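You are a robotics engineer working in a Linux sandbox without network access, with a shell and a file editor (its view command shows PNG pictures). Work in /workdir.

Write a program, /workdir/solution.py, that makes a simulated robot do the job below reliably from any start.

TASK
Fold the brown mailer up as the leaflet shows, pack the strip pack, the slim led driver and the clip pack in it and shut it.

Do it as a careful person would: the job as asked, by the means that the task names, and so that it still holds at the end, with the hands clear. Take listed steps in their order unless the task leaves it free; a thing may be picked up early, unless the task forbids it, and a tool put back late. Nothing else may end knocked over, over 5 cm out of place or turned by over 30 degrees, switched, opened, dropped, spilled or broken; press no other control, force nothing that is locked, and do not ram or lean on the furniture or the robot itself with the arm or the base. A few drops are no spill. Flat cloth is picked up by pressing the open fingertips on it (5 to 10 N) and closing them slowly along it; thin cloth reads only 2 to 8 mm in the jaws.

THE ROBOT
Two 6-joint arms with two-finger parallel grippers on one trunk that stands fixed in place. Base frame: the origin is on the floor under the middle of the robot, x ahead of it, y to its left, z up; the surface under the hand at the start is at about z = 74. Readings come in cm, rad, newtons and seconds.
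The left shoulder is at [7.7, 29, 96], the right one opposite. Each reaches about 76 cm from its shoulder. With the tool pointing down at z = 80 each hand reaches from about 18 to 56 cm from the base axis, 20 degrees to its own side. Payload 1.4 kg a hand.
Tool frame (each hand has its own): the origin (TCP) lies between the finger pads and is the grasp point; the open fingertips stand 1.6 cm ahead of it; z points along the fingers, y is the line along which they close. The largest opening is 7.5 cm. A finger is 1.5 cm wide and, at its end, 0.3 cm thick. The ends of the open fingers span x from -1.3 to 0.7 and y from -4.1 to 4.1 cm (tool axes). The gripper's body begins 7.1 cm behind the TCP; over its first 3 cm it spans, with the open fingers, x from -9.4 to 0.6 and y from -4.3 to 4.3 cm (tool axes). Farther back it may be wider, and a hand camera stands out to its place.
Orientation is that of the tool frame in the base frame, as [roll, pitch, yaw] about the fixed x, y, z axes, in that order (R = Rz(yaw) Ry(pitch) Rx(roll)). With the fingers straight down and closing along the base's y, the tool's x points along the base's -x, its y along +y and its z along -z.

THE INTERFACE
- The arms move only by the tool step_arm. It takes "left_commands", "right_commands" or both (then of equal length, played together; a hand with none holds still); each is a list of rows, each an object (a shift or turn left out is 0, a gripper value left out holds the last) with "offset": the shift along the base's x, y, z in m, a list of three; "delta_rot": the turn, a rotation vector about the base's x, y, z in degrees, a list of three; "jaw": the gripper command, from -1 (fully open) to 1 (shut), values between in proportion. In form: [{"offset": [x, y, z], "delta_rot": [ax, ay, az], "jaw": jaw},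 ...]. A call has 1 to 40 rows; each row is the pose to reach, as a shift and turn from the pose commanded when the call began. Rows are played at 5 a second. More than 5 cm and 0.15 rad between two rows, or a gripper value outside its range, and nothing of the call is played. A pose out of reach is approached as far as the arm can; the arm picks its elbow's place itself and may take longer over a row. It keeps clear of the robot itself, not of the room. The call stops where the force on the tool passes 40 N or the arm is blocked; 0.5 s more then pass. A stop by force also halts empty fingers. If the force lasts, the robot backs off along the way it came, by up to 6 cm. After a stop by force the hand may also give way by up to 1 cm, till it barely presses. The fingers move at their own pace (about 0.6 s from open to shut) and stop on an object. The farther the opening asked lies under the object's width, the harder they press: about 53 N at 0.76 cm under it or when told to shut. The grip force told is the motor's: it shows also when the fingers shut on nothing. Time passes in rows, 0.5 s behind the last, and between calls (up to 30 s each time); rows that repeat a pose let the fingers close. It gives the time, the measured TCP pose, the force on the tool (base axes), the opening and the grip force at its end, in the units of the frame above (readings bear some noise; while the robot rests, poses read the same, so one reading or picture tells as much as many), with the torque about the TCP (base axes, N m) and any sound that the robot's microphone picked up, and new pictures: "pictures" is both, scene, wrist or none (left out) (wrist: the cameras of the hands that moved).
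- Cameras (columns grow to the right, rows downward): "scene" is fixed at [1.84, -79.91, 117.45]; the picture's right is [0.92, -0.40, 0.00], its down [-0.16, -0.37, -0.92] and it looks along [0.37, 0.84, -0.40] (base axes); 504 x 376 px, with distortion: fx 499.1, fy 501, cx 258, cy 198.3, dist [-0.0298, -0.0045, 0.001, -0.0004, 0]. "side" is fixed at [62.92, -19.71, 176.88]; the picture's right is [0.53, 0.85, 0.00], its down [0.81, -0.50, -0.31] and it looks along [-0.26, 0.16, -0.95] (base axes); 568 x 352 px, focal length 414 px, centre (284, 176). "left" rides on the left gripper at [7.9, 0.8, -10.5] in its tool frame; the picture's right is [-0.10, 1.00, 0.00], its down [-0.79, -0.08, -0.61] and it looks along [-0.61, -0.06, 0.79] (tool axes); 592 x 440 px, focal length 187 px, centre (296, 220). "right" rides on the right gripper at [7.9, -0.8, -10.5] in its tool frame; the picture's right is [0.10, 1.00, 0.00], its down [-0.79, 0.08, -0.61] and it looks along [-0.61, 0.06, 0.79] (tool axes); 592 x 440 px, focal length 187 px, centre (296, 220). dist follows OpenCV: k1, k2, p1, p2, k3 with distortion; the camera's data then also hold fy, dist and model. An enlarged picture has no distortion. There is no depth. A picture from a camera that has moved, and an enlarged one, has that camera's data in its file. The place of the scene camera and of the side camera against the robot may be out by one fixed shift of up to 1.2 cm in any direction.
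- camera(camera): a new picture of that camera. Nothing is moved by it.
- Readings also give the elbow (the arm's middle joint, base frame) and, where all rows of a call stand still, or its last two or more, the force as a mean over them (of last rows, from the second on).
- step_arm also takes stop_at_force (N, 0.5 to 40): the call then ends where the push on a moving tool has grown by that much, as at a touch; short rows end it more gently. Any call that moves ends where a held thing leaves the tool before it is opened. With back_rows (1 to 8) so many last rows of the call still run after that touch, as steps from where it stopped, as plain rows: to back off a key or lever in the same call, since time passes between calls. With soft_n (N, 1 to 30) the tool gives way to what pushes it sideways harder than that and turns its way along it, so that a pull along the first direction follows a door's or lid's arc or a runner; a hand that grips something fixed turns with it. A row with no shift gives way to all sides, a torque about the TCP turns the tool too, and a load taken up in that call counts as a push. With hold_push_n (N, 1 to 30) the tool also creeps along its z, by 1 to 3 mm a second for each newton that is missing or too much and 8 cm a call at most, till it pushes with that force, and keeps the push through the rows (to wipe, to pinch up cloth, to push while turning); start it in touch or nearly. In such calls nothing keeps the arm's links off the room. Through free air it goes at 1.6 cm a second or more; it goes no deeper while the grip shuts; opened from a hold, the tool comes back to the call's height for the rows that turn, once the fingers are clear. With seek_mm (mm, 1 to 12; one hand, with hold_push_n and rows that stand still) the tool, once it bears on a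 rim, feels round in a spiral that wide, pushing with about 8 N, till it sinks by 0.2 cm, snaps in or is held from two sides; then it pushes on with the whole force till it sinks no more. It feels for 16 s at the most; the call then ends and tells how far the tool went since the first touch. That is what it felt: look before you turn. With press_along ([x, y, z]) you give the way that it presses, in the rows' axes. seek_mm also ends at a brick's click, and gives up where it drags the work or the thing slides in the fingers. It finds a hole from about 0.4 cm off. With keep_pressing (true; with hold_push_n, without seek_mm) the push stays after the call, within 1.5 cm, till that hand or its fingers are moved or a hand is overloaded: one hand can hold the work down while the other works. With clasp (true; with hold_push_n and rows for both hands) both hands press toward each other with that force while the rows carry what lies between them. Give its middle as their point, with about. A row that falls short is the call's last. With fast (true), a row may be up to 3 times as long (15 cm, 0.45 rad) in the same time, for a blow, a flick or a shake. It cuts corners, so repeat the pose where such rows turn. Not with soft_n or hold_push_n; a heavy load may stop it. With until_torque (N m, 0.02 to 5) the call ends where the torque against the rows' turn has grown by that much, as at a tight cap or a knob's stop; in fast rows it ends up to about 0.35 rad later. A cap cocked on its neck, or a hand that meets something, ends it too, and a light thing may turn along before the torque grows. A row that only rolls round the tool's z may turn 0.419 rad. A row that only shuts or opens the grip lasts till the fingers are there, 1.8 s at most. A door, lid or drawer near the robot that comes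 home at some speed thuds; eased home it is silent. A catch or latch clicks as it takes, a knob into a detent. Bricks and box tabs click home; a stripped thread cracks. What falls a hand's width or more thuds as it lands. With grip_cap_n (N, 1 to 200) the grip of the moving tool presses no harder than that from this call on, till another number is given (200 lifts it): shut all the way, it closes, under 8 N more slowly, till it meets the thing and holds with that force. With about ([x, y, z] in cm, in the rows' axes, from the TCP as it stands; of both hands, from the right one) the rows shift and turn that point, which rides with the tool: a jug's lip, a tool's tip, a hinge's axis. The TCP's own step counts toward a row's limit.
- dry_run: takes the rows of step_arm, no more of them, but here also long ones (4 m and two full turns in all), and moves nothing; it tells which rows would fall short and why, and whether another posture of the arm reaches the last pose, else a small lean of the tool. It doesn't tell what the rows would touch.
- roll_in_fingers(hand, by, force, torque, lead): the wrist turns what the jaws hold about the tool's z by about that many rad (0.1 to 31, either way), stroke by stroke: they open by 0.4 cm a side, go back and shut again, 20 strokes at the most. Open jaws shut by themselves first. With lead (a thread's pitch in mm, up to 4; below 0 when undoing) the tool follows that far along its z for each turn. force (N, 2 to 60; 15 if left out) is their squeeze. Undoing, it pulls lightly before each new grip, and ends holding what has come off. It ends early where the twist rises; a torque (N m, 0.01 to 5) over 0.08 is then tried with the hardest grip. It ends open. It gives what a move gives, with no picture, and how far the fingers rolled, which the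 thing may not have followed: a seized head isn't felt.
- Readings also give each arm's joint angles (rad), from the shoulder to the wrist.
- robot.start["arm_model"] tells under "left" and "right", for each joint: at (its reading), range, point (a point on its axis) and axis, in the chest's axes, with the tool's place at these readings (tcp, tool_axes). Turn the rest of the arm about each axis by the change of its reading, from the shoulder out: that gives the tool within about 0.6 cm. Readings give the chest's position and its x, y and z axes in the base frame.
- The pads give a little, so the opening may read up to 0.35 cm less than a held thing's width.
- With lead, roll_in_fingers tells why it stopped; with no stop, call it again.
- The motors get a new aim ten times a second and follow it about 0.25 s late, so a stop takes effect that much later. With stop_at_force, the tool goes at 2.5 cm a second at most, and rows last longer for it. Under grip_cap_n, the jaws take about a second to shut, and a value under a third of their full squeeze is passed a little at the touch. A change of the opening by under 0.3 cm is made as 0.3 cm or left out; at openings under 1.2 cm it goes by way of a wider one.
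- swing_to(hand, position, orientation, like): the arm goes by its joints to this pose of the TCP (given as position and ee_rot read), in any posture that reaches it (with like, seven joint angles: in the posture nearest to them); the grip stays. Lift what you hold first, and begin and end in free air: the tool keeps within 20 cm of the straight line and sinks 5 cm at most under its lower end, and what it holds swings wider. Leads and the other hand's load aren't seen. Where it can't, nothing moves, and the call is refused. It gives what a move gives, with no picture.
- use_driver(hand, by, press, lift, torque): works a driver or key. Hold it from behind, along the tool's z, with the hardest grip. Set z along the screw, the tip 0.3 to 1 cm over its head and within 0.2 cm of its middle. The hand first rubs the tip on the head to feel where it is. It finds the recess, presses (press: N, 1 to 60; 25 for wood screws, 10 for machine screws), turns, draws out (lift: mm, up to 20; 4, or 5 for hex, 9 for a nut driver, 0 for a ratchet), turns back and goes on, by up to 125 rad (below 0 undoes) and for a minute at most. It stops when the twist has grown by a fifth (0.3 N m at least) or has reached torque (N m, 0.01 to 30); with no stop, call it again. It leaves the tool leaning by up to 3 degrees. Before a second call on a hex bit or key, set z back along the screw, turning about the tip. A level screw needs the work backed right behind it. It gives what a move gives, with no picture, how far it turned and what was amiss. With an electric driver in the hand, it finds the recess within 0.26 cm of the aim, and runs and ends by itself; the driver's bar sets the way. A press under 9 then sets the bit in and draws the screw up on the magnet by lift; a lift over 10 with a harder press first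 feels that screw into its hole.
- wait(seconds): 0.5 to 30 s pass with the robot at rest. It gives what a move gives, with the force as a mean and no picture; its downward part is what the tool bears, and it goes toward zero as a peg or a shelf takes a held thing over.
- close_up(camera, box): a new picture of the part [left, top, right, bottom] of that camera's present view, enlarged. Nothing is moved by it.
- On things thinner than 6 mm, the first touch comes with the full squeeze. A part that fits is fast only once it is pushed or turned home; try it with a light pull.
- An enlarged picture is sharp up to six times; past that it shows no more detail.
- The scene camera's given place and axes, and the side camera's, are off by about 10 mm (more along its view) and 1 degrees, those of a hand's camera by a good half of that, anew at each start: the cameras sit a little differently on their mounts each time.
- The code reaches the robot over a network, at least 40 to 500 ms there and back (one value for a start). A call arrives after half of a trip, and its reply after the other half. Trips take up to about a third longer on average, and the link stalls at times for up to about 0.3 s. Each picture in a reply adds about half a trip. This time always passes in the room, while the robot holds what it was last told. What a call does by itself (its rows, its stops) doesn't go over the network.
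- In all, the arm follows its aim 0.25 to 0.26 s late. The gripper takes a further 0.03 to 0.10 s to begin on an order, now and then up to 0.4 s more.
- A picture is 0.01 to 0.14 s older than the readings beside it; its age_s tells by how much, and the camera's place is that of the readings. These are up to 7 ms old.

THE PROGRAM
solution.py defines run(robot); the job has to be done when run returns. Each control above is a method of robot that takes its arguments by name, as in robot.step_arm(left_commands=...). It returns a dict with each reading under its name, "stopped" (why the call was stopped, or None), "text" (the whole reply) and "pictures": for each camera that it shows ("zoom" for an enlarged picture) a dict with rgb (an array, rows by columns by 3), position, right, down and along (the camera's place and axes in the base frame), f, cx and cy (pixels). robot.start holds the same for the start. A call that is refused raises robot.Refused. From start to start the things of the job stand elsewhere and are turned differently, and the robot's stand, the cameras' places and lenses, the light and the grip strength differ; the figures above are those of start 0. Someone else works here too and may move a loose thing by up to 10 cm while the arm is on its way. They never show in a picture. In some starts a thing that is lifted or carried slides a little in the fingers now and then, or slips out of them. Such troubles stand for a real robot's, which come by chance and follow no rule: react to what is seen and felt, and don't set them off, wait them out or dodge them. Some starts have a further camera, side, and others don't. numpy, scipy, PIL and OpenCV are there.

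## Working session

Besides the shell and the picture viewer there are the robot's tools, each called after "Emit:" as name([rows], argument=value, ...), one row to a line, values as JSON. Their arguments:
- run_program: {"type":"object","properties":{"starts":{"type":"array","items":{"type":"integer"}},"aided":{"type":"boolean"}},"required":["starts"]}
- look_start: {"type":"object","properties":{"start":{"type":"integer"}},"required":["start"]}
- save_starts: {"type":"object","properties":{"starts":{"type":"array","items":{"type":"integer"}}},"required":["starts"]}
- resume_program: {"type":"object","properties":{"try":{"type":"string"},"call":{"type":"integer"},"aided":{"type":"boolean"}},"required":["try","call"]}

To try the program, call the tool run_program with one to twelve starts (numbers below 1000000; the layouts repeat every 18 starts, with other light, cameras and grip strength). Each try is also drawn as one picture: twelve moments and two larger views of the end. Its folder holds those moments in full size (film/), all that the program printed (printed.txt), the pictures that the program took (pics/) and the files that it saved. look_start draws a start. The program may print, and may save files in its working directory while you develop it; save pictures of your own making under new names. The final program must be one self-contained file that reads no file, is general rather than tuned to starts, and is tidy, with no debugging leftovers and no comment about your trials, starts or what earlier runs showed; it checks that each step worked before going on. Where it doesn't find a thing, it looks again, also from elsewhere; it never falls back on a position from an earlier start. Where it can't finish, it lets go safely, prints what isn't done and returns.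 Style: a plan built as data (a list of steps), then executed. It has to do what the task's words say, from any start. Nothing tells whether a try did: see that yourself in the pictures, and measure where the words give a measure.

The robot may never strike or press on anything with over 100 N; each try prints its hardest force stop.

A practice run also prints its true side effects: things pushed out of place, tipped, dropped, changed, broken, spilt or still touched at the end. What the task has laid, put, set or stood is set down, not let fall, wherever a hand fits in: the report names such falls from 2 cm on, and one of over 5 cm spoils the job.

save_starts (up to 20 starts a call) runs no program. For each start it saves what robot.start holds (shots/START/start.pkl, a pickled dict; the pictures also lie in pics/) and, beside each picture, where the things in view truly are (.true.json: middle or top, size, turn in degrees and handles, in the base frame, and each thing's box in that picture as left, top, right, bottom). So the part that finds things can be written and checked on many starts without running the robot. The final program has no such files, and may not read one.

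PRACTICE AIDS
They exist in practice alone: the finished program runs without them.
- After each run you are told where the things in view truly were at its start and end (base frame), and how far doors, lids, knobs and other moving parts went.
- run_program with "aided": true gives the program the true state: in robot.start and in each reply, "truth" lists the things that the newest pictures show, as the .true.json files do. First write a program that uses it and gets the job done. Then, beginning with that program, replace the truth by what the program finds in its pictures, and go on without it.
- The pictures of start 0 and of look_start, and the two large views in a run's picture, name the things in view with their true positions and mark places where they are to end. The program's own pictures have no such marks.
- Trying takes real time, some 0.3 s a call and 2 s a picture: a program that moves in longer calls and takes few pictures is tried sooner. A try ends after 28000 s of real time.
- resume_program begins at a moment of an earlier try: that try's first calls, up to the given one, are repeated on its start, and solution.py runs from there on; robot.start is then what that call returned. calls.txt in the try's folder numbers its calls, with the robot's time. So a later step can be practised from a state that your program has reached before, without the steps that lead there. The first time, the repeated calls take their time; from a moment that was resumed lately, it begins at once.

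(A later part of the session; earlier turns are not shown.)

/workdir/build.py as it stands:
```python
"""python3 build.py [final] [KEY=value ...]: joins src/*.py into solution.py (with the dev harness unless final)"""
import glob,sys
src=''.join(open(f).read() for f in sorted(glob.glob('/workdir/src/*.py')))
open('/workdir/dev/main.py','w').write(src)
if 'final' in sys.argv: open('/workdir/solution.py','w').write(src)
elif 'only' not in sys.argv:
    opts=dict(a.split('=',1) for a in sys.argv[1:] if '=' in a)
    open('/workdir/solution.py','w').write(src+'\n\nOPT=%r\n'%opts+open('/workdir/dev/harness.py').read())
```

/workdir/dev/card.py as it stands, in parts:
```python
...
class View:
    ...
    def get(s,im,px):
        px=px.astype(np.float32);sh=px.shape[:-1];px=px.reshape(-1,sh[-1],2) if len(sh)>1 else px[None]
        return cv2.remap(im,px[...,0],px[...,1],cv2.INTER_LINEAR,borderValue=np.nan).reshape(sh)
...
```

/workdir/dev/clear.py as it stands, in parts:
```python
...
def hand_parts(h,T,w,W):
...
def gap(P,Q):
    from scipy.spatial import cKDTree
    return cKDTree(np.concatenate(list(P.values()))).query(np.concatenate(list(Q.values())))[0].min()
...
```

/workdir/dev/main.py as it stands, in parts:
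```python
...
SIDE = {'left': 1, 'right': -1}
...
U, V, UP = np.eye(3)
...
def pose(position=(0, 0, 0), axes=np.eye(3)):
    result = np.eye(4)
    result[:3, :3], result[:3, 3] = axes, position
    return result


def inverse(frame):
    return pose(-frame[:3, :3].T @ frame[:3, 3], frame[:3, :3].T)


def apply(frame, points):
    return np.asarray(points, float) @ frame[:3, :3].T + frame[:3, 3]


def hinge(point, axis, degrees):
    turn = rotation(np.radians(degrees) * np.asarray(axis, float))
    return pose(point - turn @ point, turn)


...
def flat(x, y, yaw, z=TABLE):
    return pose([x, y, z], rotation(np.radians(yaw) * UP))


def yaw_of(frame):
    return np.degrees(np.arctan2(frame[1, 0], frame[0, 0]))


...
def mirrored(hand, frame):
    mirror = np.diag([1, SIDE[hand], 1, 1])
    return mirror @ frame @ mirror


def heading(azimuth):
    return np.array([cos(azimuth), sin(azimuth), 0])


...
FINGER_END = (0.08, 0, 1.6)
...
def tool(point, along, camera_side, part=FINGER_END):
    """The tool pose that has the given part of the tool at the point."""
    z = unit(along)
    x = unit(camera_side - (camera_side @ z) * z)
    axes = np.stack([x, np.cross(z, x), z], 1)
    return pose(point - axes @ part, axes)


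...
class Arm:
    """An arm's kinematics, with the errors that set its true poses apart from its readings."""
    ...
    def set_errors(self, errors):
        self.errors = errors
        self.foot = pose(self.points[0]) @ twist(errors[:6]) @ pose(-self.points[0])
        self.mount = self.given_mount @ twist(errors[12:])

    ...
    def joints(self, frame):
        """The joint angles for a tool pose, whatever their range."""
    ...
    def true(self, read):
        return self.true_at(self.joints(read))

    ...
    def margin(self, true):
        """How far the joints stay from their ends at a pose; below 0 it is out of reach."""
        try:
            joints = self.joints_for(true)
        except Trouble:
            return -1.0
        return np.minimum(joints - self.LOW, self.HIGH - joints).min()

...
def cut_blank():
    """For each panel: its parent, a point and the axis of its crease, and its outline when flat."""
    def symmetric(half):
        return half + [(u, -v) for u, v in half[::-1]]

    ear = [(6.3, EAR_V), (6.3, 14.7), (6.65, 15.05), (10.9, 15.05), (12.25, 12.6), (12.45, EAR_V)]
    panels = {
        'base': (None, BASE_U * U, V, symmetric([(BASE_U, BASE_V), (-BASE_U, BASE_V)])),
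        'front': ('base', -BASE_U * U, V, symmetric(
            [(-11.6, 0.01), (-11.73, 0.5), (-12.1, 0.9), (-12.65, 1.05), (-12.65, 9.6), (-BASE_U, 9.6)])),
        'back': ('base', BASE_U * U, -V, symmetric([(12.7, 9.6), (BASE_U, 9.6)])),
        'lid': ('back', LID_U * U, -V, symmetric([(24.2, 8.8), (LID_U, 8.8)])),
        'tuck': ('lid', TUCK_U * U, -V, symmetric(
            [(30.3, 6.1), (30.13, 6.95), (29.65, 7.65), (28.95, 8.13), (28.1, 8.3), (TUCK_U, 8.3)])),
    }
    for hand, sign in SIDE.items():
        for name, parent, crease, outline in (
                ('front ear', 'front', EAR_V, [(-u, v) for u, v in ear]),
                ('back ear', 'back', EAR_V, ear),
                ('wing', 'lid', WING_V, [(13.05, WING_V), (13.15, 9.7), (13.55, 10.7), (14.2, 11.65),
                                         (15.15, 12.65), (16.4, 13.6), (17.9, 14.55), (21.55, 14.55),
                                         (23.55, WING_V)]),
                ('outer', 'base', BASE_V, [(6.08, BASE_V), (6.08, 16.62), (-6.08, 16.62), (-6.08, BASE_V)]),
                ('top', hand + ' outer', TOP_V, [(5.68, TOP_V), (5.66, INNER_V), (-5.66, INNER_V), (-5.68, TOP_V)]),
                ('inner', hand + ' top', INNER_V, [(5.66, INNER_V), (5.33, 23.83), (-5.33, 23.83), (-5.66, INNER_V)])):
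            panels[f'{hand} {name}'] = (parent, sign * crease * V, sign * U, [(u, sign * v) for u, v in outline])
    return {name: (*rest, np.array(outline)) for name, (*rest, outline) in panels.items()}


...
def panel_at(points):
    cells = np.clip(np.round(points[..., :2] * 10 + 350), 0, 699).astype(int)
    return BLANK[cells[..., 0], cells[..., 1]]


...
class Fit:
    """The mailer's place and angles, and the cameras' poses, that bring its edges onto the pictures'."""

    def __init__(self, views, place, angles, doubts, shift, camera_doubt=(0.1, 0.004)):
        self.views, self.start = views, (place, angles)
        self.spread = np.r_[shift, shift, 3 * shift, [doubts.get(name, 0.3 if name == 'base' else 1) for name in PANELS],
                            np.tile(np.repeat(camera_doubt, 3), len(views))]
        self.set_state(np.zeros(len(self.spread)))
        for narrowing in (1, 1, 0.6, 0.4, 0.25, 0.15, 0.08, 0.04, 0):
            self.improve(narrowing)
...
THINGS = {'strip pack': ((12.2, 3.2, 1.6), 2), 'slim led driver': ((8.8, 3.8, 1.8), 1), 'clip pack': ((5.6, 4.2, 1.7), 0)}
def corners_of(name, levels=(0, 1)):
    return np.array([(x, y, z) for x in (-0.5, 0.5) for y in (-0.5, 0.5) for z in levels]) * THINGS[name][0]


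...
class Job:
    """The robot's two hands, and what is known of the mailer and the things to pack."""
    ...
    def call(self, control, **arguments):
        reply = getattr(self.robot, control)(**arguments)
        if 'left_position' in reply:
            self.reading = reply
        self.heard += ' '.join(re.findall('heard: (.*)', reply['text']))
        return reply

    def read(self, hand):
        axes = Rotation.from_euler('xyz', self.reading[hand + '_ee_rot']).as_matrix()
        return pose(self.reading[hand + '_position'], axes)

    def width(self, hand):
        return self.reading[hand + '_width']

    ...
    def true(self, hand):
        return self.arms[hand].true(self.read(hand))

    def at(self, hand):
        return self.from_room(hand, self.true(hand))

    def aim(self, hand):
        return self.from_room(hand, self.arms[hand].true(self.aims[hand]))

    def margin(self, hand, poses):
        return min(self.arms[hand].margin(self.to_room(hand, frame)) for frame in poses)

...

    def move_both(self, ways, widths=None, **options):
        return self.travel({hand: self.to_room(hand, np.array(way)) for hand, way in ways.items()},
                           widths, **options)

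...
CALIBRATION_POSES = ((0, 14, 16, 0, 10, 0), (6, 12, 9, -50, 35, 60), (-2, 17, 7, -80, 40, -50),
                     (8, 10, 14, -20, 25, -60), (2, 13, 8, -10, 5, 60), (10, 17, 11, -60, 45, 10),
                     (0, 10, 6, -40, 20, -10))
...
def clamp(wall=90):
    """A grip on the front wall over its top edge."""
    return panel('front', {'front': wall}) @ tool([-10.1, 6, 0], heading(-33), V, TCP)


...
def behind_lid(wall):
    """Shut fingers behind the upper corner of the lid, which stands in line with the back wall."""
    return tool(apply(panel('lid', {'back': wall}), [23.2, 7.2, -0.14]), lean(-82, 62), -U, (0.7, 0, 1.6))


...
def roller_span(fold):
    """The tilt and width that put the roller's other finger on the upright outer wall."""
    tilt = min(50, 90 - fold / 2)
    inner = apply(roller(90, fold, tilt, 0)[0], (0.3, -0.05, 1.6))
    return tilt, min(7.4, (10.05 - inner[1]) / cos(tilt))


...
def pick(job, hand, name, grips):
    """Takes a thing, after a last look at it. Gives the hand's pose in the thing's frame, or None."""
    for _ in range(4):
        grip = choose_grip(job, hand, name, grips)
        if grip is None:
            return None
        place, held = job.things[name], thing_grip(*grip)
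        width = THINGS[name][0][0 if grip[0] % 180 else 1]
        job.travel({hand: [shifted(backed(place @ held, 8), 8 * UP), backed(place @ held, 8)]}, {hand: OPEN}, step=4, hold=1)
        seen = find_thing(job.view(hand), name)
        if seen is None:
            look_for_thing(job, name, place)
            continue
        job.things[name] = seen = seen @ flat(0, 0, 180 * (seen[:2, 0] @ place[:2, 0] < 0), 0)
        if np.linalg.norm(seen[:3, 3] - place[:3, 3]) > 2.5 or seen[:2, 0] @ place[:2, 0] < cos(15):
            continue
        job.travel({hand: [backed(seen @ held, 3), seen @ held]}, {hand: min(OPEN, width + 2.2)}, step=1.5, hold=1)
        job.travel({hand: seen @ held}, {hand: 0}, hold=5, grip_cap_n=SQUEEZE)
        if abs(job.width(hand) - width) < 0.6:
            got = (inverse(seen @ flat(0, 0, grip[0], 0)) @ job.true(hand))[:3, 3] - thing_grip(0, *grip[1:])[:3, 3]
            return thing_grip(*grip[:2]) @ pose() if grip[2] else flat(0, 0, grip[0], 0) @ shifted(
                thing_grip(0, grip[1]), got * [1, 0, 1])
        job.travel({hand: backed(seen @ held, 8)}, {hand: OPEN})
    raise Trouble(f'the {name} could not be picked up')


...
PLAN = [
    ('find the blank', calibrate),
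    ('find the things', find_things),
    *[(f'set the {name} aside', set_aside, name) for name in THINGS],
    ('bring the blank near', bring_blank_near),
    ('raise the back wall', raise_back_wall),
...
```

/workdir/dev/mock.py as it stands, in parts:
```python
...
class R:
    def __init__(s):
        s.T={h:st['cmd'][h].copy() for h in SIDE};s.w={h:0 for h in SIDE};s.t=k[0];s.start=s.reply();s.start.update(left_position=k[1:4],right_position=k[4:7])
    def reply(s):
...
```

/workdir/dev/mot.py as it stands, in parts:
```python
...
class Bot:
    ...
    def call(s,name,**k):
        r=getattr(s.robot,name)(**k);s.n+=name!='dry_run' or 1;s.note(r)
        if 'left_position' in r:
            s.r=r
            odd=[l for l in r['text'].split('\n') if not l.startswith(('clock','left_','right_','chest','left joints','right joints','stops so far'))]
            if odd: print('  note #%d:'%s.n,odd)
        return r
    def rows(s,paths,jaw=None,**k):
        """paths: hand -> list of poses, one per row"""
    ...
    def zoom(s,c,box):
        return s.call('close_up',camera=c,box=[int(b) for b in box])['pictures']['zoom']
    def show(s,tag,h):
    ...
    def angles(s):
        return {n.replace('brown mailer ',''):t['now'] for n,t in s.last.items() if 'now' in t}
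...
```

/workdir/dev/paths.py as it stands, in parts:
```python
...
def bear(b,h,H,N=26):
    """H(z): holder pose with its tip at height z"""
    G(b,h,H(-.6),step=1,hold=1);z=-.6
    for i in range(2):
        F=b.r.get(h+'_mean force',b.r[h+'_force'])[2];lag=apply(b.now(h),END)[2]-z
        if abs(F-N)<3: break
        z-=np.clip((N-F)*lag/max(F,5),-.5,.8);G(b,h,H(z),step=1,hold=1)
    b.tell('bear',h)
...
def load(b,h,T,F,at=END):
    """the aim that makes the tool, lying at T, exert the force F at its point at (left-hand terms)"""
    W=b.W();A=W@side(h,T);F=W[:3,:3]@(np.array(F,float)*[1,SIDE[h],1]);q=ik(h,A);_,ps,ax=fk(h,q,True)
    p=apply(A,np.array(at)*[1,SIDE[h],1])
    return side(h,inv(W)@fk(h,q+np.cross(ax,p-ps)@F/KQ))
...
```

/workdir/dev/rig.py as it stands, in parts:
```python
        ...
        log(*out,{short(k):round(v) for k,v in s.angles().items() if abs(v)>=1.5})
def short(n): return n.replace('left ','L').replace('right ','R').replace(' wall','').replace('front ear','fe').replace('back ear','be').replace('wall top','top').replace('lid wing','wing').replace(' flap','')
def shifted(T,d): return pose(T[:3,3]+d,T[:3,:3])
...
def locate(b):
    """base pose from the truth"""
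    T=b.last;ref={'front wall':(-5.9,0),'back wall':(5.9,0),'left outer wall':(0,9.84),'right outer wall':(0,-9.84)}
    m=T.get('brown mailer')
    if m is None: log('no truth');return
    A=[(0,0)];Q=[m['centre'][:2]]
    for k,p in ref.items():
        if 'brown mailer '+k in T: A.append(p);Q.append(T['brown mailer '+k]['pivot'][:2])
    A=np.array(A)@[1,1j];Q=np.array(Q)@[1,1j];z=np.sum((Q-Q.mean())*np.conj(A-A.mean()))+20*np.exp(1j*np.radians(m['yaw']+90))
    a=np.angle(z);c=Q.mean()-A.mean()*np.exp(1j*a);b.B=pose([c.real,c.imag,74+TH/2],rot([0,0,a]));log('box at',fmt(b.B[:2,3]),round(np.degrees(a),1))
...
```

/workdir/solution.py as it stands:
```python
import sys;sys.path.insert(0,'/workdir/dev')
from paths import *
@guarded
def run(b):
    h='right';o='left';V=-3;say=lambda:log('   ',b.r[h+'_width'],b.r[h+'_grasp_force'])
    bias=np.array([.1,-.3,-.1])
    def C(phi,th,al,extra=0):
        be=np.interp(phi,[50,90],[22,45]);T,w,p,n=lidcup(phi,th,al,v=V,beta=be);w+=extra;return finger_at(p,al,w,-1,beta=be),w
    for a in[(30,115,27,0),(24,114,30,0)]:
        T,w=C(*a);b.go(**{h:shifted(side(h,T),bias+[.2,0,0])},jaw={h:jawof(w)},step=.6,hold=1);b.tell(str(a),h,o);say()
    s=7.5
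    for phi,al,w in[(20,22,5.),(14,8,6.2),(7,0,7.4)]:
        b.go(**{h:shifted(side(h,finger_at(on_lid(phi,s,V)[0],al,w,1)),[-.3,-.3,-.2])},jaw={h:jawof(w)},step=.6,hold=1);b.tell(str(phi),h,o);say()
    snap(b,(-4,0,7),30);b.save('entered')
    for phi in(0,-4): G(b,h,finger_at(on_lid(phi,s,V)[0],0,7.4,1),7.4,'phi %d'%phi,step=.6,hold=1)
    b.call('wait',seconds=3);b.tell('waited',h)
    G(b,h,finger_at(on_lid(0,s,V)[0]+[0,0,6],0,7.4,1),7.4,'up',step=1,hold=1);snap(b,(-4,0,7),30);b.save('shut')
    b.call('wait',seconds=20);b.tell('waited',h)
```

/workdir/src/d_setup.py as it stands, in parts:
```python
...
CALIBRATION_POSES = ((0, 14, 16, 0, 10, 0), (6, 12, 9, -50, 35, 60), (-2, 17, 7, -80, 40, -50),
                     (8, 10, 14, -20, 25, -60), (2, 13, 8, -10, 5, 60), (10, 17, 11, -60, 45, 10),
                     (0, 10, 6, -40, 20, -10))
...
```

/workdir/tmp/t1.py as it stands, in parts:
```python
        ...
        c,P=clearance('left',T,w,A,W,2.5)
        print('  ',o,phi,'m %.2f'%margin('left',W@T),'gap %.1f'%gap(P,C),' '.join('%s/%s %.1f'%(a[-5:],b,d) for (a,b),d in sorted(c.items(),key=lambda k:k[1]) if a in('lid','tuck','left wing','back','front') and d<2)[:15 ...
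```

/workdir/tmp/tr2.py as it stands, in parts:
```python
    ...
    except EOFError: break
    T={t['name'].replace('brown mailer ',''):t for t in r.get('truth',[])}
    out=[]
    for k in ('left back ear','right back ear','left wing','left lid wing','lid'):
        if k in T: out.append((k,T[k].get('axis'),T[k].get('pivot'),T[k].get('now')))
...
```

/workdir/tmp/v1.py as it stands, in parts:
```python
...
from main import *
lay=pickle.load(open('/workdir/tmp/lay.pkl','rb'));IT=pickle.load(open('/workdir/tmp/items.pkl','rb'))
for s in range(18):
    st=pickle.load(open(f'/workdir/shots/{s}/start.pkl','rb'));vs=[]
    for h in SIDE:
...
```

```bash
cd /workdir && cat > dev/harness.py <<'EOF'
# ---- development harness: logging, truth, resume, data set
import builtins, os, pickle, sys, time, traceback, zlib


def log(*a):
    with open('log.txt', 'a') as f: builtins.print(*a, file=f)


def fmt(a, n=1): return '[' + ' '.join('%.*f' % (n, x) for x in np.ravel(a)) + ']'


def short(n): return n.replace('left ', 'L').replace('right ', 'R').replace('front ear', 'fe').replace('back ear', 'be')


def panel_name(n):
    return n[13:].replace('wall top', 'top').replace(' wall', '').replace('lid wing', 'wing').replace(' flap', '')


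class H:
    n = 0; truth = {}; fresh = {}; gauge = np.eye(4); title = ''; shown = {}; looks = 0; views = []; box = None


def true_place():
    T = H.fresh
    m = H.truth.get('brown mailer')
    ref = {'front wall': (-5.9, 0), 'back wall': (5.9, 0), 'left outer wall': (0, 9.84), 'right outer wall': (0, -9.84)}
    A, Q = [], []
    if 'brown mailer' in T: A.append((0, 0)); Q.append(m['centre'][:2])
    for k, p in ref.items():
        if 'brown mailer ' + k in T: A.append(p); Q.append(T['brown mailer ' + k]['pivot'][:2])
    if m is None or not A or (len(A) < 2 and 'brown mailer' not in T): return H.box
    A = np.array(A) @ [1, 1j]; Q = np.array(Q) @ [1, 1j]
    z = np.sum((Q - Q.mean()) * np.conj(A - A.mean())) + (20 if 'brown mailer' in T else 0) * np.exp(1j * np.radians(m['yaw'] + 90))
    a = np.angle(z); c = Q.mean() - A.mean() * np.exp(1j * a)
    if m['tilt'] > 3 and 'brown mailer back wall' in T:
        c = np.array(T['brown mailer back wall']['pivot'][:2]) @ [1, 1j] - 5.9 * np.exp(1j * a)
    H.box = flat(c.real, c.imag, np.degrees(a))
    return H.box


def true_angles():
    A = {panel_name(k): t['now'] for k, t in H.truth.items() if k.startswith('brown mailer ') and 'now' in t}
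    if 'brown mailer' in H.truth: A['base'] = H.truth['brown mailer']['tilt']
    return A


def xyz(P): return [P[0, 3], P[1, 3], yaw_of(P)]


def note(reply):
    if 'truth' in reply:
        H.fresh = {t['name']: t for t in reply['truth']}
        H.truth.update(H.fresh)


def where():
    s = [f for f in traceback.extract_stack() if f.name not in (
        'where', 'h_travel', 'h_look', 'move', 'move_both', 'run', '<module>', 'h_run') and 'solution' in f.filename or 'main.py' in f.filename and f.name not in ('move', 'move_both')]
    return '/'.join('%s:%d' % (f.name, f.lineno) for f in s[-2:]) if s[-1].name in ('grip', 'let_go', 'settle', 'release', 'bend') else '%s:%d' % (s[-1].name, s[-1].lineno)


_call, _travel, _look, _view = Job.call, Job.travel, Job.look, Job.view


def h_call(job, control, **k):
    H.n += 1
    reply = _call(job, control, **k)
    note(reply)
    if control == 'camera': H.picture = reply['pictures'][k['camera']]
    odd = [l for l in reply['text'].split('\n') if l.strip() and not l.startswith(('clock', 'left_', 'right_', 'chest', 'left joints', 'right joints', 'stops so far'))]
    if odd and control not in ('camera', 'close_up'): log('   !! #%d' % H.n, control, str(odd)[:330])
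    return reply


def changes():
    out = []
    A = true_angles()
    for k, v in A.items():
        if abs(v - H.shown.get(k, 0)) >= 1.5: out.append('%s=%.0f' % (short(k), v)); H.shown[k] = v
    for k in THINGS:
        if k in H.truth:
            t = H.truth[k]; p = np.r_[t['centre'], t['yaw'], t['tilt']]
            if k not in H.shown or np.abs((p - H.shown[k]) / [1, 1, 1, 10, 10]).max() > .25: out.append('%s%s' % (k[:2], fmt(p))); H.shown[k] = p
    return ' '.join(out)


def h_travel(job, ways, widths=None, **k):
    try:
        return _travel(job, ways, widths, **k)
    finally:
        out = ['#%d %.0fs' % (H.n, job.reading['clock']), where()]
        for hand in ways:
            p = apply(job.at(hand), FINGER_END)
            F = job.place[:3, :3].T @ job.reading.get(hand + '_mean force', job.reading[hand + '_force']) * [1, SIDE[hand], 1]
            out += [hand[0].upper() + fmt(p), 'lag' + fmt(p - apply(job.aim(hand), FINGER_END)), 'F' + fmt(F, 0), 'w%.2f' % job.width(hand)]
        if H.truth and true_place() is not None:
            e = xyz(inverse(job.place) @ H.gauge @ H.box)
            if np.abs(np.array(e) / [1, 1, 5]).max() > .25: out.append('box' + fmt(e))
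            out.append(changes())
        log(*out)


def h_view(job, hand):
    view = _view(job, hand)
    p = dict(H.picture); p['rgb'] = cv2.imencode('.png', np.ascontiguousarray(p['rgb']))[1]
    H.views.append(dict(hand=hand, picture=p, pose=view.pose, hand_pose=job.true(hand), width=job.width(hand), read=job.read(hand),
                        truth=dict(H.truth), fresh=list(H.fresh), gauge=H.gauge, where=where(), n=H.n, title=H.title))
    with open('views.pkl', 'ab') as f: pickle.dump(H.views[-1], f)
    return view


def h_look(job, *a, **k):
    H.views = []; before = (job.place.copy(), dict(job.angles)); t0 = time.process_time(); spot = where()
    try:
        return _look(job, *a, **k)
    finally:
        doubts = (a[0] if a else k.get('doubts')) or {}
        out = ['  LOOK', spot, '%.1fs' % (time.process_time() - t0)]
        if H.truth and true_place() is not None:
            P, A = H.gauge @ H.box, true_angles()
            e = xyz(inverse(job.place) @ P)
            out += ['err' + fmt(e, 2)] + ['%s %.0f/%.0f' % (short(n), job.angles[n], A.get(n, np.nan)) for n in doubts]
            with open('looks.pkl', 'ab') as f: pickle.dump(dict(where=spot, title=H.title, n=[v['n'] for v in H.views], before=before, args=(a, k), place=P, angles=A, got=(job.place, dict(job.angles))), f)
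            if OPT.get('fix'):
                if np.abs(np.array(e) / [1, 1, 6]).max() > .45: out.append('FIXED place'); job.place = P
                for n, (_, doubt) in doubts.items():
                    if n in A and abs(job.angles[n] - A[n]) > (3 if n in ('back', 'base', 'front') else 6): out.append('FIXED ' + short(n)); job.angles[n] = A[n]
        else:
            out += [fmt(xyz(job.place))] + ['%s %.0f' % (short(n), job.angles[n]) for n in doubts]
        log(*out, getattr(job, 'quality', ''))


Job.call, Job.travel, Job.look, Job.view = h_call, h_travel, h_look, h_view


def state_key(r): return np.array([r['clock'], *r['left_position'], *r['right_position']])


def save(job, number):
    job.call('wait', seconds=.5)
    state = {k: v for k, v in job.__dict__.items() if k not in ('robot', 'reading', 'arms')}
    arms = {h: (a.given_mount, a.errors) for h, a in job.arms.items()}
    hs = {k: getattr(H, k) for k in ('n', 'truth', 'gauge', 'shown', 'box')}
    pickle.dump((number, PLAN[number][0] if number < len(PLAN) else '', state, arms, hs), open('/workdir/states2/%s.pkl' % '_'.join(map(str, state_key(job.reading))), 'wb'))
    log('=== call %d, %.0f s: %s' % (H.n, job.reading['clock'], PLAN[number][0] if number < len(PLAN) else 'END'))


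def restore(robot):
    job = Job.__new__(Job); job.robot, job.reading = robot, robot.start
    num = lambda f: np.array([float(a) for a in f[:-4].split('_')])
    f = min(os.listdir('/workdir/states2'), key=lambda f: np.abs(num(f) - state_key(robot.start)).sum())
    number, title, state, arms, hs = pickle.load(open('/workdir/states2/' + f, 'rb'))
    log('resumed', f, 'off', fmt(num(f) - state_key(robot.start), 2))
    job.__dict__.update(state); job.arms = {}
    for k, v in DEFAULTS().items(): job.__dict__.setdefault(k, v)
    for h, (m, e) in arms.items(): job.arms[h] = Arm(h, m); job.arms[h].set_errors(e)
    for k, v in hs.items(): setattr(H, k, v)
    titles = [p[0] for p in PLAN]
    return job, titles.index(OPT['at'].replace('_', ' ')) if 'at' in OPT else titles.index(title) if title in titles else number


def DEFAULTS(): return {}


def run(robot):
    os.makedirs('/workdir/states2', exist_ok=True)
    if robot.start['clock'] > 0: job, first = restore(robot)
    else: job, first = Job(robot), 0
    note(robot.start)
    for number in range(first, len(PLAN) + 1):
        if number > first: save(job, number)
        if number == len(PLAN): break
        H.title, step, *arguments = PLAN[number]
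        if H.title.replace(' ', '_') == OPT.get('until'): break
        try:
            step(job, *arguments)
        except (Trouble, robot.Refused) as trouble:
            log('STOPPED', H.title, repr(trouble)); print('STOPPED', H.title, repr(trouble)); break
        except Exception:
            log('CRASH', traceback.format_exc()); print('CRASH', traceback.format_exc()[-600:]); break
        if number == 0:
            for h, a in job.arms.items(): log(h, 'foot', fmt(a.errors[:3]), fmt(np.degrees(a.errors[3:6])), 'joints', fmt(np.degrees(a.errors[6:12])), 'mount', fmt(a.errors[12:15], 2), fmt(np.degrees(a.errors[15:])))
            if H.truth and true_place() is not None:
                H.gauge = job.place @ inverse(H.box); log('gauge', fmt(xyz(inverse(H.box) @ job.place), 2), 'blank', fmt(xyz(H.box)))
    if H.truth: log('final', {short(k): round(v) for k, v in true_angles().items()})
EOF
cat > dev/mock2.py <<'EOF'
"""kinematic mock of the whole plan: python3 dev/mock2.py [layout...] [-v]"""
import sys,pickle,traceback;sys.path.insert(0,'/workdir/dev')
import numpy as np
import main as M
from main import *
import clear,card
lay=pickle.load(open('/workdir/tmp/lay.pkl','rb'));IT=pickle.load(open('/workdir/tmp/items.pkl','rb'))
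V_='-v' in sys.argv
def where():
    s=[f for f in traceback.extract_stack() if 'main.py' in f.filename and f.name not in('move','move_both','travel','play','grip','let_go','settle','release')]
    return '%s:%d'%(s[-1].name,s[-1].lineno)
def sim(s):
    st=pickle.load(open(f'/workdir/shots/{s}/start.pkl','rb'))
    class R:
        start=st
        class Refused(Exception): pass
    job=Job(R);job.reading=dict(st);job.place=flat(*lay[s]);true_things={n:flat(*v) for n,v in IT[s].items()};job.things=dict(true_things);W={h:7.5 for h in SIDE};T=[0];held={}
    job.reading['text']=''
    def play(rows,widths,**o):
        out=[]
        for h,way in rows.items():
            m=[job.arms[h].margin(f) for f in way];k=int(np.argmin(m))
            if m[k]<.08:
                try:q=job.arms[h].joints(way[k]);j=np.argmin(np.minimum(q-Arm.LOW,Arm.HIGH-q))+1
                except Trouble:j=0
                out.append('%s margin %.2f j%d row %d/%d'%(h,m[k],j,k,len(way)))
        n=len(next(iter(rows.values())));worst=9;xmin=99
        for k in sorted({*range(0,n,2),n-1}):
            P={h:clear.hand_parts(h,rows[h][k] if h in rows else job.aims[h],widths[h][k] if h in widths else W[h],np.eye(4)) for h in SIDE}
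            if np.linalg.norm(P['left']['rail'].mean(0)-P['right']['rail'].mean(0))<32: worst=min(worst,clear.gap(*P.values()))
            for h in rows:
                A=np.concatenate([v for n_,v in P[h].items() if n_!='arm']);A=A[(A[:,2]<95)&(np.abs(A[:,1])<40)]
                if len(A): xmin=min(xmin,A[:,0].min())
        if worst<1.5: out.append('gap %.1f'%worst)
        if xmin<15.5: out.append('xmin %.1f'%xmin)
        for h,way in rows.items():
            job.aims[h]=way[-1];job.reading[h+'_position']=way[-1][:3,3];job.reading[h+'_ee_rot']=Rotation.from_matrix(way[-1][:3,:3]).as_euler('xyz')
            if h in widths:
                W[h]=widths[h][-1];near=[n_ for n_,p in true_things.items() if np.linalg.norm(p[:3,3]-way[-1][:3,3])<3.5]
                if W[h]==0 and near and 'grip_cap_n' in o:
                    held[h]=(near[0],inverse(way[-1])@true_things[near[0]]);W[h]=THINGS[near[0]][0][int(abs(way[-1][:3,1]@true_things[near[0]][:3,1])>.7)]
                elif h in held and o.get('grip_cap_n')==200:
                    n_,rel=held.pop(h);p=way[-1]@rel;true_things[n_]=flat(*p[:2,3],yaw_of(p))
                    out.append('put %s at %s z %.2f tilt %.0f'%(n_,np.round(np.r_[p[:2,3],yaw_of(p)],1),p[2,3],np.degrees(np.arccos(min(1,p[2,2])))))
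                job.reading[h+'_width']=max(W[h],.7 if any(k in where() for k in('locked','wing','seat')) else .2)
        T[0]+=n*.2+.9
        if out: print('  ',where(),*out)
        return False
    job.play=play;job.call=lambda c,**k:{'text':''};job.view=lambda h:T.__setitem__(0,T[0]+.3)
    def look(doubts=None,*a,**k): job.angles.update({n:g for n,(g,_) in (doubts or {}).items()})
    job.look=look
    M.find_thing=lambda v,n,*a:true_things[n];M.is_bare_table=lambda v,p:all(np.linalg.norm(p[:,:2]-apply(q,corners_of(n))[:,None,:2],axis=2).min()>.5 for n,q in true_things.items()) and not (panel_at(apply(inverse(job.place),p))>=0).any()
    M.find_blank=lambda v:(job.place,1);M.find_fingertips=lambda *a:None;M.solve_errors=lambda *a:np.zeros(14)
    class F:
        matches=0
        def __init__(s,*a):pass
    M.Fit=F
    print('layout',s,np.round(lay[s]))
    for title,step,*a in PLAN:
        if V_: print(title,round(T[0]))
        if title.replace(' ','_') in sys.argv: break
        try: step(job,*a)
        except Trouble as t: print('  STOP',title,t);break
    print('  time',round(T[0]))
for s in [int(a) for a in sys.argv[1:] if a.isdigit()] or range(18): sim(s)
EOF
python3 build.py only && time python3 dev/mock2.py 2 -v
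```

```text
layout 2 [36.  6. -7.]
find the blank 0
   calibrate:756 gap 0.0
   calibrate:756 gap 0.1
find the things 32
set the strip pack aside 32
   set_aside:1337 put strip pack at [ 40. -35. 180.] z 74.00 tilt 0
set the slim led driver aside 54
set the clip pack aside 54
   set_aside:1337 put clip pack at [ 34.  37. 180.] z 74.00 tilt 0
   set_aside:1337 xmin 14.1
bring the blank near 75
raise the back wall 75
   raise_back_wall:1012 right margin 0.01 j6 row 3/6
crease the back wall 134
raise the front wall 149
   raise_front_wall:1053 right margin 0.04 j4 row 6/7
centre the mailer 184
fold the right ears 188
change hands 215
fold the left ears 230
hold both walls 256
lock the right side 275
hold the right side 308
lock the left side 316
let go of the box 348
pack the slim led driver 353
   pack:1358 put slim led driver at [42.8 -3.  90. ] z 75.03 tilt 22
pack the clip pack 384
   pack:1358 put clip pack at [42.8  4.7 90. ] z 75.11 tilt 22
pack the strip pack 410
   pack:1358 put strip pack at [ 38.9   0.  -90. ] z 74.40 tilt 3
hold the lid 436
fold the tuck flap 445
fold the wings 457
shut the lid 494
withdraw 528
  time 529
real	0m8.900s
user	0m8.811s
sys	0m0.116s
```

```bash
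cd /workdir && cat > tmp/c2.py <<'EOF'
import sys;sys.path.insert(0,'/workdir/dev')
from main import *
import clear
arms={h:Arm(h,np.eye(4)) for h in SIDE}
for mx,my in ((33,0),(40,0),(33,-8),(40,5)):
  middle=flat(mx,my,0);o=[]
  for u, v, z, azimuth, tilt, roll in CALIBRATION_POSES:
    axes = hinge(np.zeros(3), heading(azimuth - 90), tilt) @ flat(0, 0, roll, 0) @ tool(UP, -UP, -U)
    T={hand: middle @ mirrored(hand, pose([u, v, z], axes[:3, :3])) for hand in SIDE}
    P={h:clear.hand_parts(h,T[h],7.5,np.eye(4)) for h in SIDE}
    A=np.concatenate([v for h in SIDE for n,v in P[h].items() if n!='arm'])
    o.append('gap %.1f m %.2f %.2f xmin %.0f zmin %.1f'%(clear.gap(*P.values()),*[arms[h].margin(T[h]) for h in SIDE],A[A[:,2]<95][:,0].min(),A[:,2].min()-74))
  print(mx,my,*o,sep='\n  ')
EOF
python3 tmp/c2.py; grep -h -A14 "^cal" runs/0*_start2/log.txt | head -30; grep -l "^cal " runs/*/log.txt
```

```text
33
  0
  gap 13.3 m 0.65 0.65 xmin 32 zmin 14.3
  gap 17.4 m 0.68 0.68 xmin 27 zmin 5.5
  gap 23.5 m 0.61 0.61 xmin 23 zmin 4.2
  gap 0.0 m 1.02 1.02 xmin 32 zmin 11.3
  gap 9.4 m 0.60 0.60 xmin 27 zmin 6.1
  gap 25.8 m 0.90 0.90 xmin 29 zmin 7.1
  gap 7.6 m 0.83 0.83 xmin 20 zmin 3.6
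40
  0
  gap 14.5 m 0.58 0.58 xmin 39 zmin 14.3
  gap 17.4 m 0.72 0.72 xmin 34 zmin 5.5
  gap 23.5 m 0.88 0.88 xmin 30 zmin 4.2
  gap 0.0 m 0.93 0.93 xmin 39 zmin 11.3
  gap 9.4 m 0.67 0.67 xmin 34 zmin 6.1
  gap 25.8 m 0.89 0.89 xmin 36 zmin 7.1
  gap 7.6 m 1.12 1.12 xmin 27 zmin 3.6
33
  -8
  gap 14.4 m 0.58 0.69 xmin 32 zmin 14.3
  gap 17.4 m 0.47 0.69 xmin 27 zmin 5.5
  gap 23.5 m 0.66 0.67 xmin 23 zmin 4.2
  gap 0.0 m 0.91 1.00 xmin 32 zmin 11.3
  gap 9.4 m 0.40 0.85 xmin 27 zmin 6.1
  gap 25.8 m 0.97 0.81 xmin 29 zmin 7.1
  gap 7.6 m 1.06 0.69 xmin 20 zmin 3.6
40
  5
  gap 14.7 m 0.62 0.53 xmin 39 zmin 14.3
  gap 17.4 m 0.85 0.61 xmin 34 zmin 5.5
  gap 23.5 m 0.85 0.93 xmin 30 zmin 4.2
  gap 0.0 m 0.98 0.86 xmin 39 zmin 11.3
  gap 9.4 m 0.80 0.56 xmin 34 zmin 6.1
  gap 25.8 m 0.84 0.95 xmin 36 zmin 7.1
  gap 7.6 m 1.03 1.14 xmin 27 zmin 3.6
cal left 295 0.25 None
cal right 305 0.19 None
cal left 201 0.15 None
cal right 224 0.24 None
cal left 279 0.2 None
cal right 272 0.17 None
cal left 257 0.18 [[242.9, 206.9], [341.5, 198.5]]
cal right 272 0.18 [[243.9, 202.5], [342.3, 210.4]]
cal left 179 0.15 [[243.1, 207.2], [341.5, 198.5]]
cal right 178 0.19 [[244.0, 202.3], [341.8, 209.5]]
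cal left 213 0.17 [[242.9, 207.7], [341.7, 198.4]]
cal right 226 0.17 [[243.6, 202.4], [336.4, 207.6]]
cal left 237 0.18 [[243.1, 207.0], [341.5, 198.3]]
cal right 275 0.19 [[244.2, 201.6], [342.2, 210.6]]
residuals [1.0, 1.2, 1.0, 0.9, 2.4, 2.0, 0.8, 0.9, 1.6, 2.2, 1.6, 1.8, 0.9, 1.2]
left [0.81, -0.15, -0.26] [0.24, -0.15, -0.09, 0.14, -0.14, 0.12, 1.79, 0.87, -0.8] [0.3, -0.04, -0.55]
right [1.6, 0.15, -0.36] [-0.37, -0.52, -0.01, -0.01, -0.2, 1.06, 2.5, -0.41, -3.44] [0.17, -0.28, -0.78]
SAVED cal call 9 t 30.2
above #11 t=34.1 left [-0.08, 5.01, 1.63] lag [-0.08, 0.01, 0.13] F [-3.5, 1.2, 1.3] box [-0.0, 0.0, 0.1] -0.0 0 {}
z 0.8 #12 t=35.5 left [-0.07, 4.99, 0.95] lag [-0.07, -0.01, 0.15] F [-0.5, 0.5, 1.2] box [-0.0, 0.0, 0.1] -0.0 0 {}
z 0.5 #13 t=36.8 left [-0.03, 5.05, 0.64] lag [-0.03, 0.05, 0.14] F [-2.1, 0.8, 1.2] box [-0.0, 0.0, 0.1] -0.0 0 {}
z 0.3 #14 t=38.1 left [-0.04, 5.0, 0.42] lag [-0.04, -0.0, 0.12] F [-1.0, 0.6, 1.8] box [-0.0, 0.0, 0.1] -0.0 0 {}
z 0.1 #15 t=39.5 left [-0.04, 5.01, 0.25] lag [-0.04, 0.01, 0.15] F [-0.3, 0.4, 1.7] box [-0.0, 0.0, 0.1] -0.0 0 {}
z -0.1 #16 t=40.8 left [-0.05, 5.01, 0.2] lag [-0.05, 0.01, 0.3] F [-0.4, 0.4, 5.5] box [-0.0, 0.0, 0.1] -0.0 0 {}
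z -0.3 #17 t=42.1 left [-0.06, 5.01, 0.16] lag [-0.06, 0.01, 0.46] F [-0.9, 0.5, 9.7] box [-0.0, 0.0, 0.1] -0.0 0 {}
z -0.6 #18 t=43.5 left [-0.07, 5.05, 0.09] lag [-0.07, 0.05, 0.69] F [1.6, -0.1, 14.8] box [-0.0, 0.0, 0.1] -0.0 0 {}
z -1.0 #19 t=44.8 left [-0.11, 5.04, 0.01] lag [-0.11, 0.04, 1.01] F [0.9, 0.4, 21.5] box [-0.0, 0.0, 0.1] -0.0 0 {}
above #21 t=48.7 left [-0.02, 5.16, 1.54] lag [-0.02, 0.16, 0.04] F [-0.4, -0.2, 2.6] box [-0.0, 0.0, 0.1] -0.0 0 {}
runs/007_start2/log.txt
```

```bash
cd /workdir && sed -i 's/(8, 10, 14, -20, 25, -60)/(8, 14, 14, -20, 25, -60)/' src/d_setup.py && python3 build.py only && time python3 dev/mock2.py crease_the_back_wall 2>&1 | cut -c1-150
```

```text
layout 0 [ 34.  -2. -21.]
   set_aside:1337 put strip pack at [ 40. -37.   0.] z 74.00 tilt 0
   set_aside:1337 put clip pack at [38. 35.  0.] z 74.00 tilt 0
   raise_back_wall:1012 right margin 0.01 j6 row 3/6
  time 133
layout 1 [ 30. -14. -14.]
   set_aside:1337 put slim led driver at [40. 35. -0.] z 74.00 tilt 0
  STOP set the clip pack aside a place is out of reach
  time 51
layout 2 [36.  6. -7.]
   set_aside:1337 put strip pack at [ 40. -35. 180.] z 74.00 tilt 0
   set_aside:1337 put clip pack at [ 34.  37. 180.] z 74.00 tilt 0
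   set_aside:1337 xmin 14.1
   raise_back_wall:1012 right margin 0.01 j6 row 3/6
  time 134
layout 3 [ 27. -10. -22.]
   pick:1274 xmin 10.5
   pick:1282 xmin 10.8
   pick:1283 xmin 12.5
   set_aside:1334 xmin 12.5
   set_aside:1337 put slim led driver at [40. 35.  0.] z 74.00 tilt 0
  STOP set the clip pack aside a place is out of reach
  time 53
layout 4 [28.  2. -1.]
   set_aside:1337 put strip pack at [ 40. -35. 180.] z 74.00 tilt 0
   set_aside:1337 put slim led driver at [40. 35.  0.] z 74.00 tilt 0
   pick:1274 xmin 7.7
   pick:1282 xmin 8.0
   pick:1283 xmin 9.7
   set_aside:1334 xmin 9.7
   set_aside:1337 put clip pack at [50. 35.  0.] z 74.00 tilt 0
   look_for_thing:1231 left margin -0.27 j4 row 3/5
   find_parking:1310 left margin -0.02 j4 row 0/3
   set_aside:1337 put clip pack at [30. 35.  0.] z 74.00 tilt 0
   raise_back_wall:1012 right margin 0.01 j6 row 3/6
  time 172
layout 5 [ 42.  -4. -17.]
   set_aside:1337 put slim led driver at [ 40.  37. 180.] z 74.00 tilt 0
   set_aside:1334 xmin 14.1
   set_aside:1336 xmin 14.1
   set_aside:1337 xmin 14.1 put clip pack at [30. 35. -0.] z 74.00 tilt 0
   set_aside:1337 xmin 10.1
   look_for_thing:1231 xmin 12.3
   raise_back_wall:1012 right margin 0.01 j6 row 3/6
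  time 130
layout 6 [ 31.  -9. -16.]
   pick:1274 xmin 13.7
   pick:1282 xmin 14.5
   set_aside:1337 put slim led driver at [40. 37.  0.] z 74.00 tilt 0
   set_aside:1337 put clip pack at [30. 35.  0.] z 74.00 tilt 0
   set_aside:1337 xmin 14.6
   raise_back_wall:1012 right margin 0.01 j6 row 3/6
  time 133
layout 7 [ 31.   9. -36.]
   set_aside:1337 put clip pack at [40. 37. -0.] z 74.00 tilt 0
   take_back_ear:955 xmin 13.8
   pry_ear:947 xmin 14.0
   pry_ear:948 xmin 14.6
   pry_ear:950 xmin 13.8
   take_back_ear:963 xmin 14.2
   raise_back_wall:992 left margin -0.13 j6 row 4/5
   raise_back_wall:996 left margin -0.01 j6 row 0/34
   raise_back_wall:1012 right margin 0.01 j6 row 3/6
  time 112
layout 8 [32.  0. 21.]
   set_aside:1337 put strip pack at [ 44. -37. 180.] z 74.00 tilt 0
   look_for_thing:1231 right margin 0.01 j4 row 3/5
   raise_back_wall:1012 left margin 0.01 j6 row 3/6
  time 110
layout 9 [ 33. -17.   2.]
   set_aside:1337 put slim led driver at [ 40.  35. 180.] z 74.00 tilt 0
   set_aside:1337 put clip pack at [30. 35. -0.] z 74.00 tilt 0
   set_aside:1337 xmin 14.6
   raise_back_wall:1012 left margin 0.01 j6 row 3/6
  time 134
layout 10 [35.  0. -7.]
   set_aside:1337 put strip pack at [ 32. -35.   0.] z 74.00 tilt 0
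   raise_back_wall:1012 right margin 0.01 j6 row 3/6
  time 109
layout 11 [44. -2. -5.]
   set_aside:1337 put strip pack at [ 40. -35.  -0.] z 74.00 tilt 0
   set_aside:1337 put slim led driver at [  40.    36.9 -180. ] z 73.67 tilt 8
   set_aside:1337 put clip pack at [50. 35. -0.] z 74.00 tilt 0
   look_for_thing:1231 left margin -0.27 j4 row 3/5
   find_parking:1310 left margin -0.02 j4 row 0/3
   set_aside:1337 put clip pack at [30. 35. -0.] z 74.00 tilt 0
   raise_back_wall:1012 right margin 0.01 j6 row 3/6
  time 194
layout 12 [33. -3. 14.]
   set_aside:1337 put clip pack at [ 40.  35. 180.] z 74.00 tilt 0
   raise_back_wall:1012 left margin 0.01 j6 row 3/6
  time 112
layout 13 [31.  5.  6.]
   set_aside:1337 put strip pack at [ 40. -35. 180.] z 74.00 tilt 0
   raise_back_wall:1012 left margin 0.01 j6 row 3/6
  time 112
layout 14 [ 27.  -4. -32.]
   set_aside:1337 put strip pack at [ 40. -35. 180.] z 74.00 tilt 0
   set_aside:1337 put slim led driver at [ 30.  35. 180.] z 74.00 tilt 0
   set_aside:1337 xmin 14.6
   set_aside:1337 put clip pack at [40. 35. -0.] z 74.00 tilt 0
   take_back_ear:955 xmin 11.8
   pry_ear:947 xmin 11.9
   pry_ear:948 xmin 12.4
   pry_ear:949 xmin 13.1
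   pry_ear:950 xmin 11.8
   take_back_ear:963 xmin 12.1
   raise_back_wall:993 xmin 13.7
   raise_back_wall:1012 right margin 0.01 j6 row 3/6
  time 157
layout 15 [ 33.  -3. -13.]
   set_aside:1337 put slim led driver at [  42.   35. -180.] z 74.00 tilt 0
   pick:1274 left margin 0.07 j4 row 12/16
   set_aside:1337 put clip pack at [ 32.  35. 180.] z 74.00 tilt 0
   raise_back_wall:1012 right margin 0.01 j6 row 3/6
  time 137
layout 16 [ 38.   4. -25.]
  STOP set the strip pack aside a place is out of reach
  time 33
layout 17 [ 34.   9. -32.]
   set_aside:1337 put strip pack at [ 38. -35.   0.] z 74.00 tilt 0
   raise_back_wall:992 left margin -0.05 j6 row 4/5
   raise_back_wall:996 left margin 0.07 j6 row 0/34
   raise_back_wall:1012 right margin 0.01 j6 row 3/6
  time 113
real	0m26.748s
user	0m26.650s
sys	0m0.239s
```

```bash
cd /workdir && python3 build.py fix=1
```

```text
(no output)
```

Emit:
run_program(starts=[2], aided=true)

```text
start 2: the program ran to its end; ended at 48 s after 33 calls; force stops 0; side effects: none; picture: runs/069_start2/film.png
truly, at the start (base frame, cm): brown mailer middle [36.3, 6.1, 74.1], turned -97.0 degrees; strip pack middle [26.1, -25.4, 74.8], turned -113.0 degrees; brown mailer inside top [36.7, 6.0, 74.3], turned -97.0 degrees; slim led driver middle [41.6, 39.9, 74.9], turned -89.0 degrees; clip pack middle [58.9, 34.8, 74.8], turned 174.0 degrees; brown mailer right front ear middle [25.9, -4.9, 74.1], turned to -0.0 degrees (shut 90.0, open 0.0); blue plug middle [26.3, 65.8, 74.7], turned -90.0 degrees; brown mailer right outer wall middle [34.8, -7.0, 74.1], turned to -0.0 degrees (shut 90.0, open 0.0); brown mailer right wall top middle [34.4, -10.7, 74.1], turned to 0.0 degrees (shut 90.0,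 open 0.0); brown mailer right inner wall middle [33.9, -14.3, 74.1], turned to 0.0 degrees (shut 90.0, open 0.0); brown mailer front wall middle [27.2, 7.1, 74.1], turned to 0.0 degrees (shut 90.0, open 0.0); blue test lead middle [40.7, 65.7, 74.3]; brown mailer right back ear middle [44.0, -7.0, 74.1], turned to 0.0 degrees (shut 90.0, open 0.0); brown mailer back wall middle [45.5, 5.0, 74.1], turned to -0.0 degrees (shut 90.0, open 0.0); brown mailer left front ear middle [28.7, 19.2, 74.1], turned to -0.0 degrees (shut 90.0, open 0.0); brown mailer right lid wing middle [53.3, -7.2, 74.1], turned to 0.0 degrees (shut 90.0, open 0.0)
truly, at the end (base frame, cm): brown mailer middle [36.3, 6.1, 74.1], turned -97.0 degrees; strip pack middle [26.1, -25.4, 74.8], turned -113.0 degrees; brown mailer inside top [36.7, 6.0, 74.3], turned -97.0 degrees; slim led driver middle [41.6, 39.9, 74.9], turned -89.0 degrees; clip pack middle [58.9, 34.8, 74.8], turned 174.0 degrees; brown mailer left inner wall middle [38.7, 26.4, 74.1], turned to 0.0 degrees (shut 90.0, open 0.0); brown mailer left wall top middle [38.3, 22.8, 74.1], turned to 0.0 degrees (shut 90.0, open 0.0); brown mailer left outer wall middle [37.8, 19.2, 74.1], turned to -0.0 degrees (shut 90.0, open 0.0); brown mailer left front ear middle [28.7, 19.2, 74.1], turned to -0.0 degrees (shut 90.0, open 0.0); brown mailer left back ear middle [46.8, 17.1, 74.1], turned to 0.0 degrees (shut 90.0, open 0.0); brown mailer right inner wall middle [33.9, -14.3, 74.1], turned to 0.0 degrees (shut 90.0, open 0.0); brown mailer right wall top middle [34.4, -10.7, 74.1], turned to 0.0 degrees (shut 90.0, open 0.0); brown mailer right outer wall middle [34.8, -7.0, 74.1], turned to -0.0 degrees (shut 90.0, open 0.0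); brown mailer left lid wing middle [55.9, 15.1, 74.1], turned to 0.0 degrees (shut 90.0, open 0.0); brown mailer right back ear middle [44.0, -7.0, 74.1], turned to 0.0 degrees (shut 90.0, open 0.0); brown mailer front wall middle [27.2, 7.1, 74.1], turned to 0.0 degrees (shut 90.0, open 0.0)
truly, parts that move: brown mailer right front ear turns from 90 (shut) to 0 (open) degrees: -0 at the start, -0 to -0 on the way, -0 at the end; brown mailer right outer wall turns from 90 (shut) to 0 (open) degrees: -0 at the start, -0 to -0 on the way, -0 at the end; brown mailer right wall top turns from 90 (shut) to 0 (open) degrees: 0 at the start, 0 to 0 on the way, 0 at the end; brown mailer right inner wall turns from 90 (shut) to 0 (open) degrees: 0 at the start, 0 to 0 on the way, 0 at the end; brown mailer front wall turns from 90 (shut) to 0 (open) degrees: 0 at the start, 0 to 0 on the way, 0 at the end; brown mailer right back ear turns from 90 (shut) to 0 (open) degrees: 0 at the start, 0 to 0 on the way, 0 at the end; brown mailer back wall turns from 90 (shut) to 0 (open) degrees: -0 at the start, -0 to -0 on the way, -0 at the end; brown mailer left front ear turns from 90 (shut) to 0 (open) degrees: -0 at the start, -0 to -0 on the way, -0 at the end
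STOPPED find the things Trouble('a place is out of reach')
```

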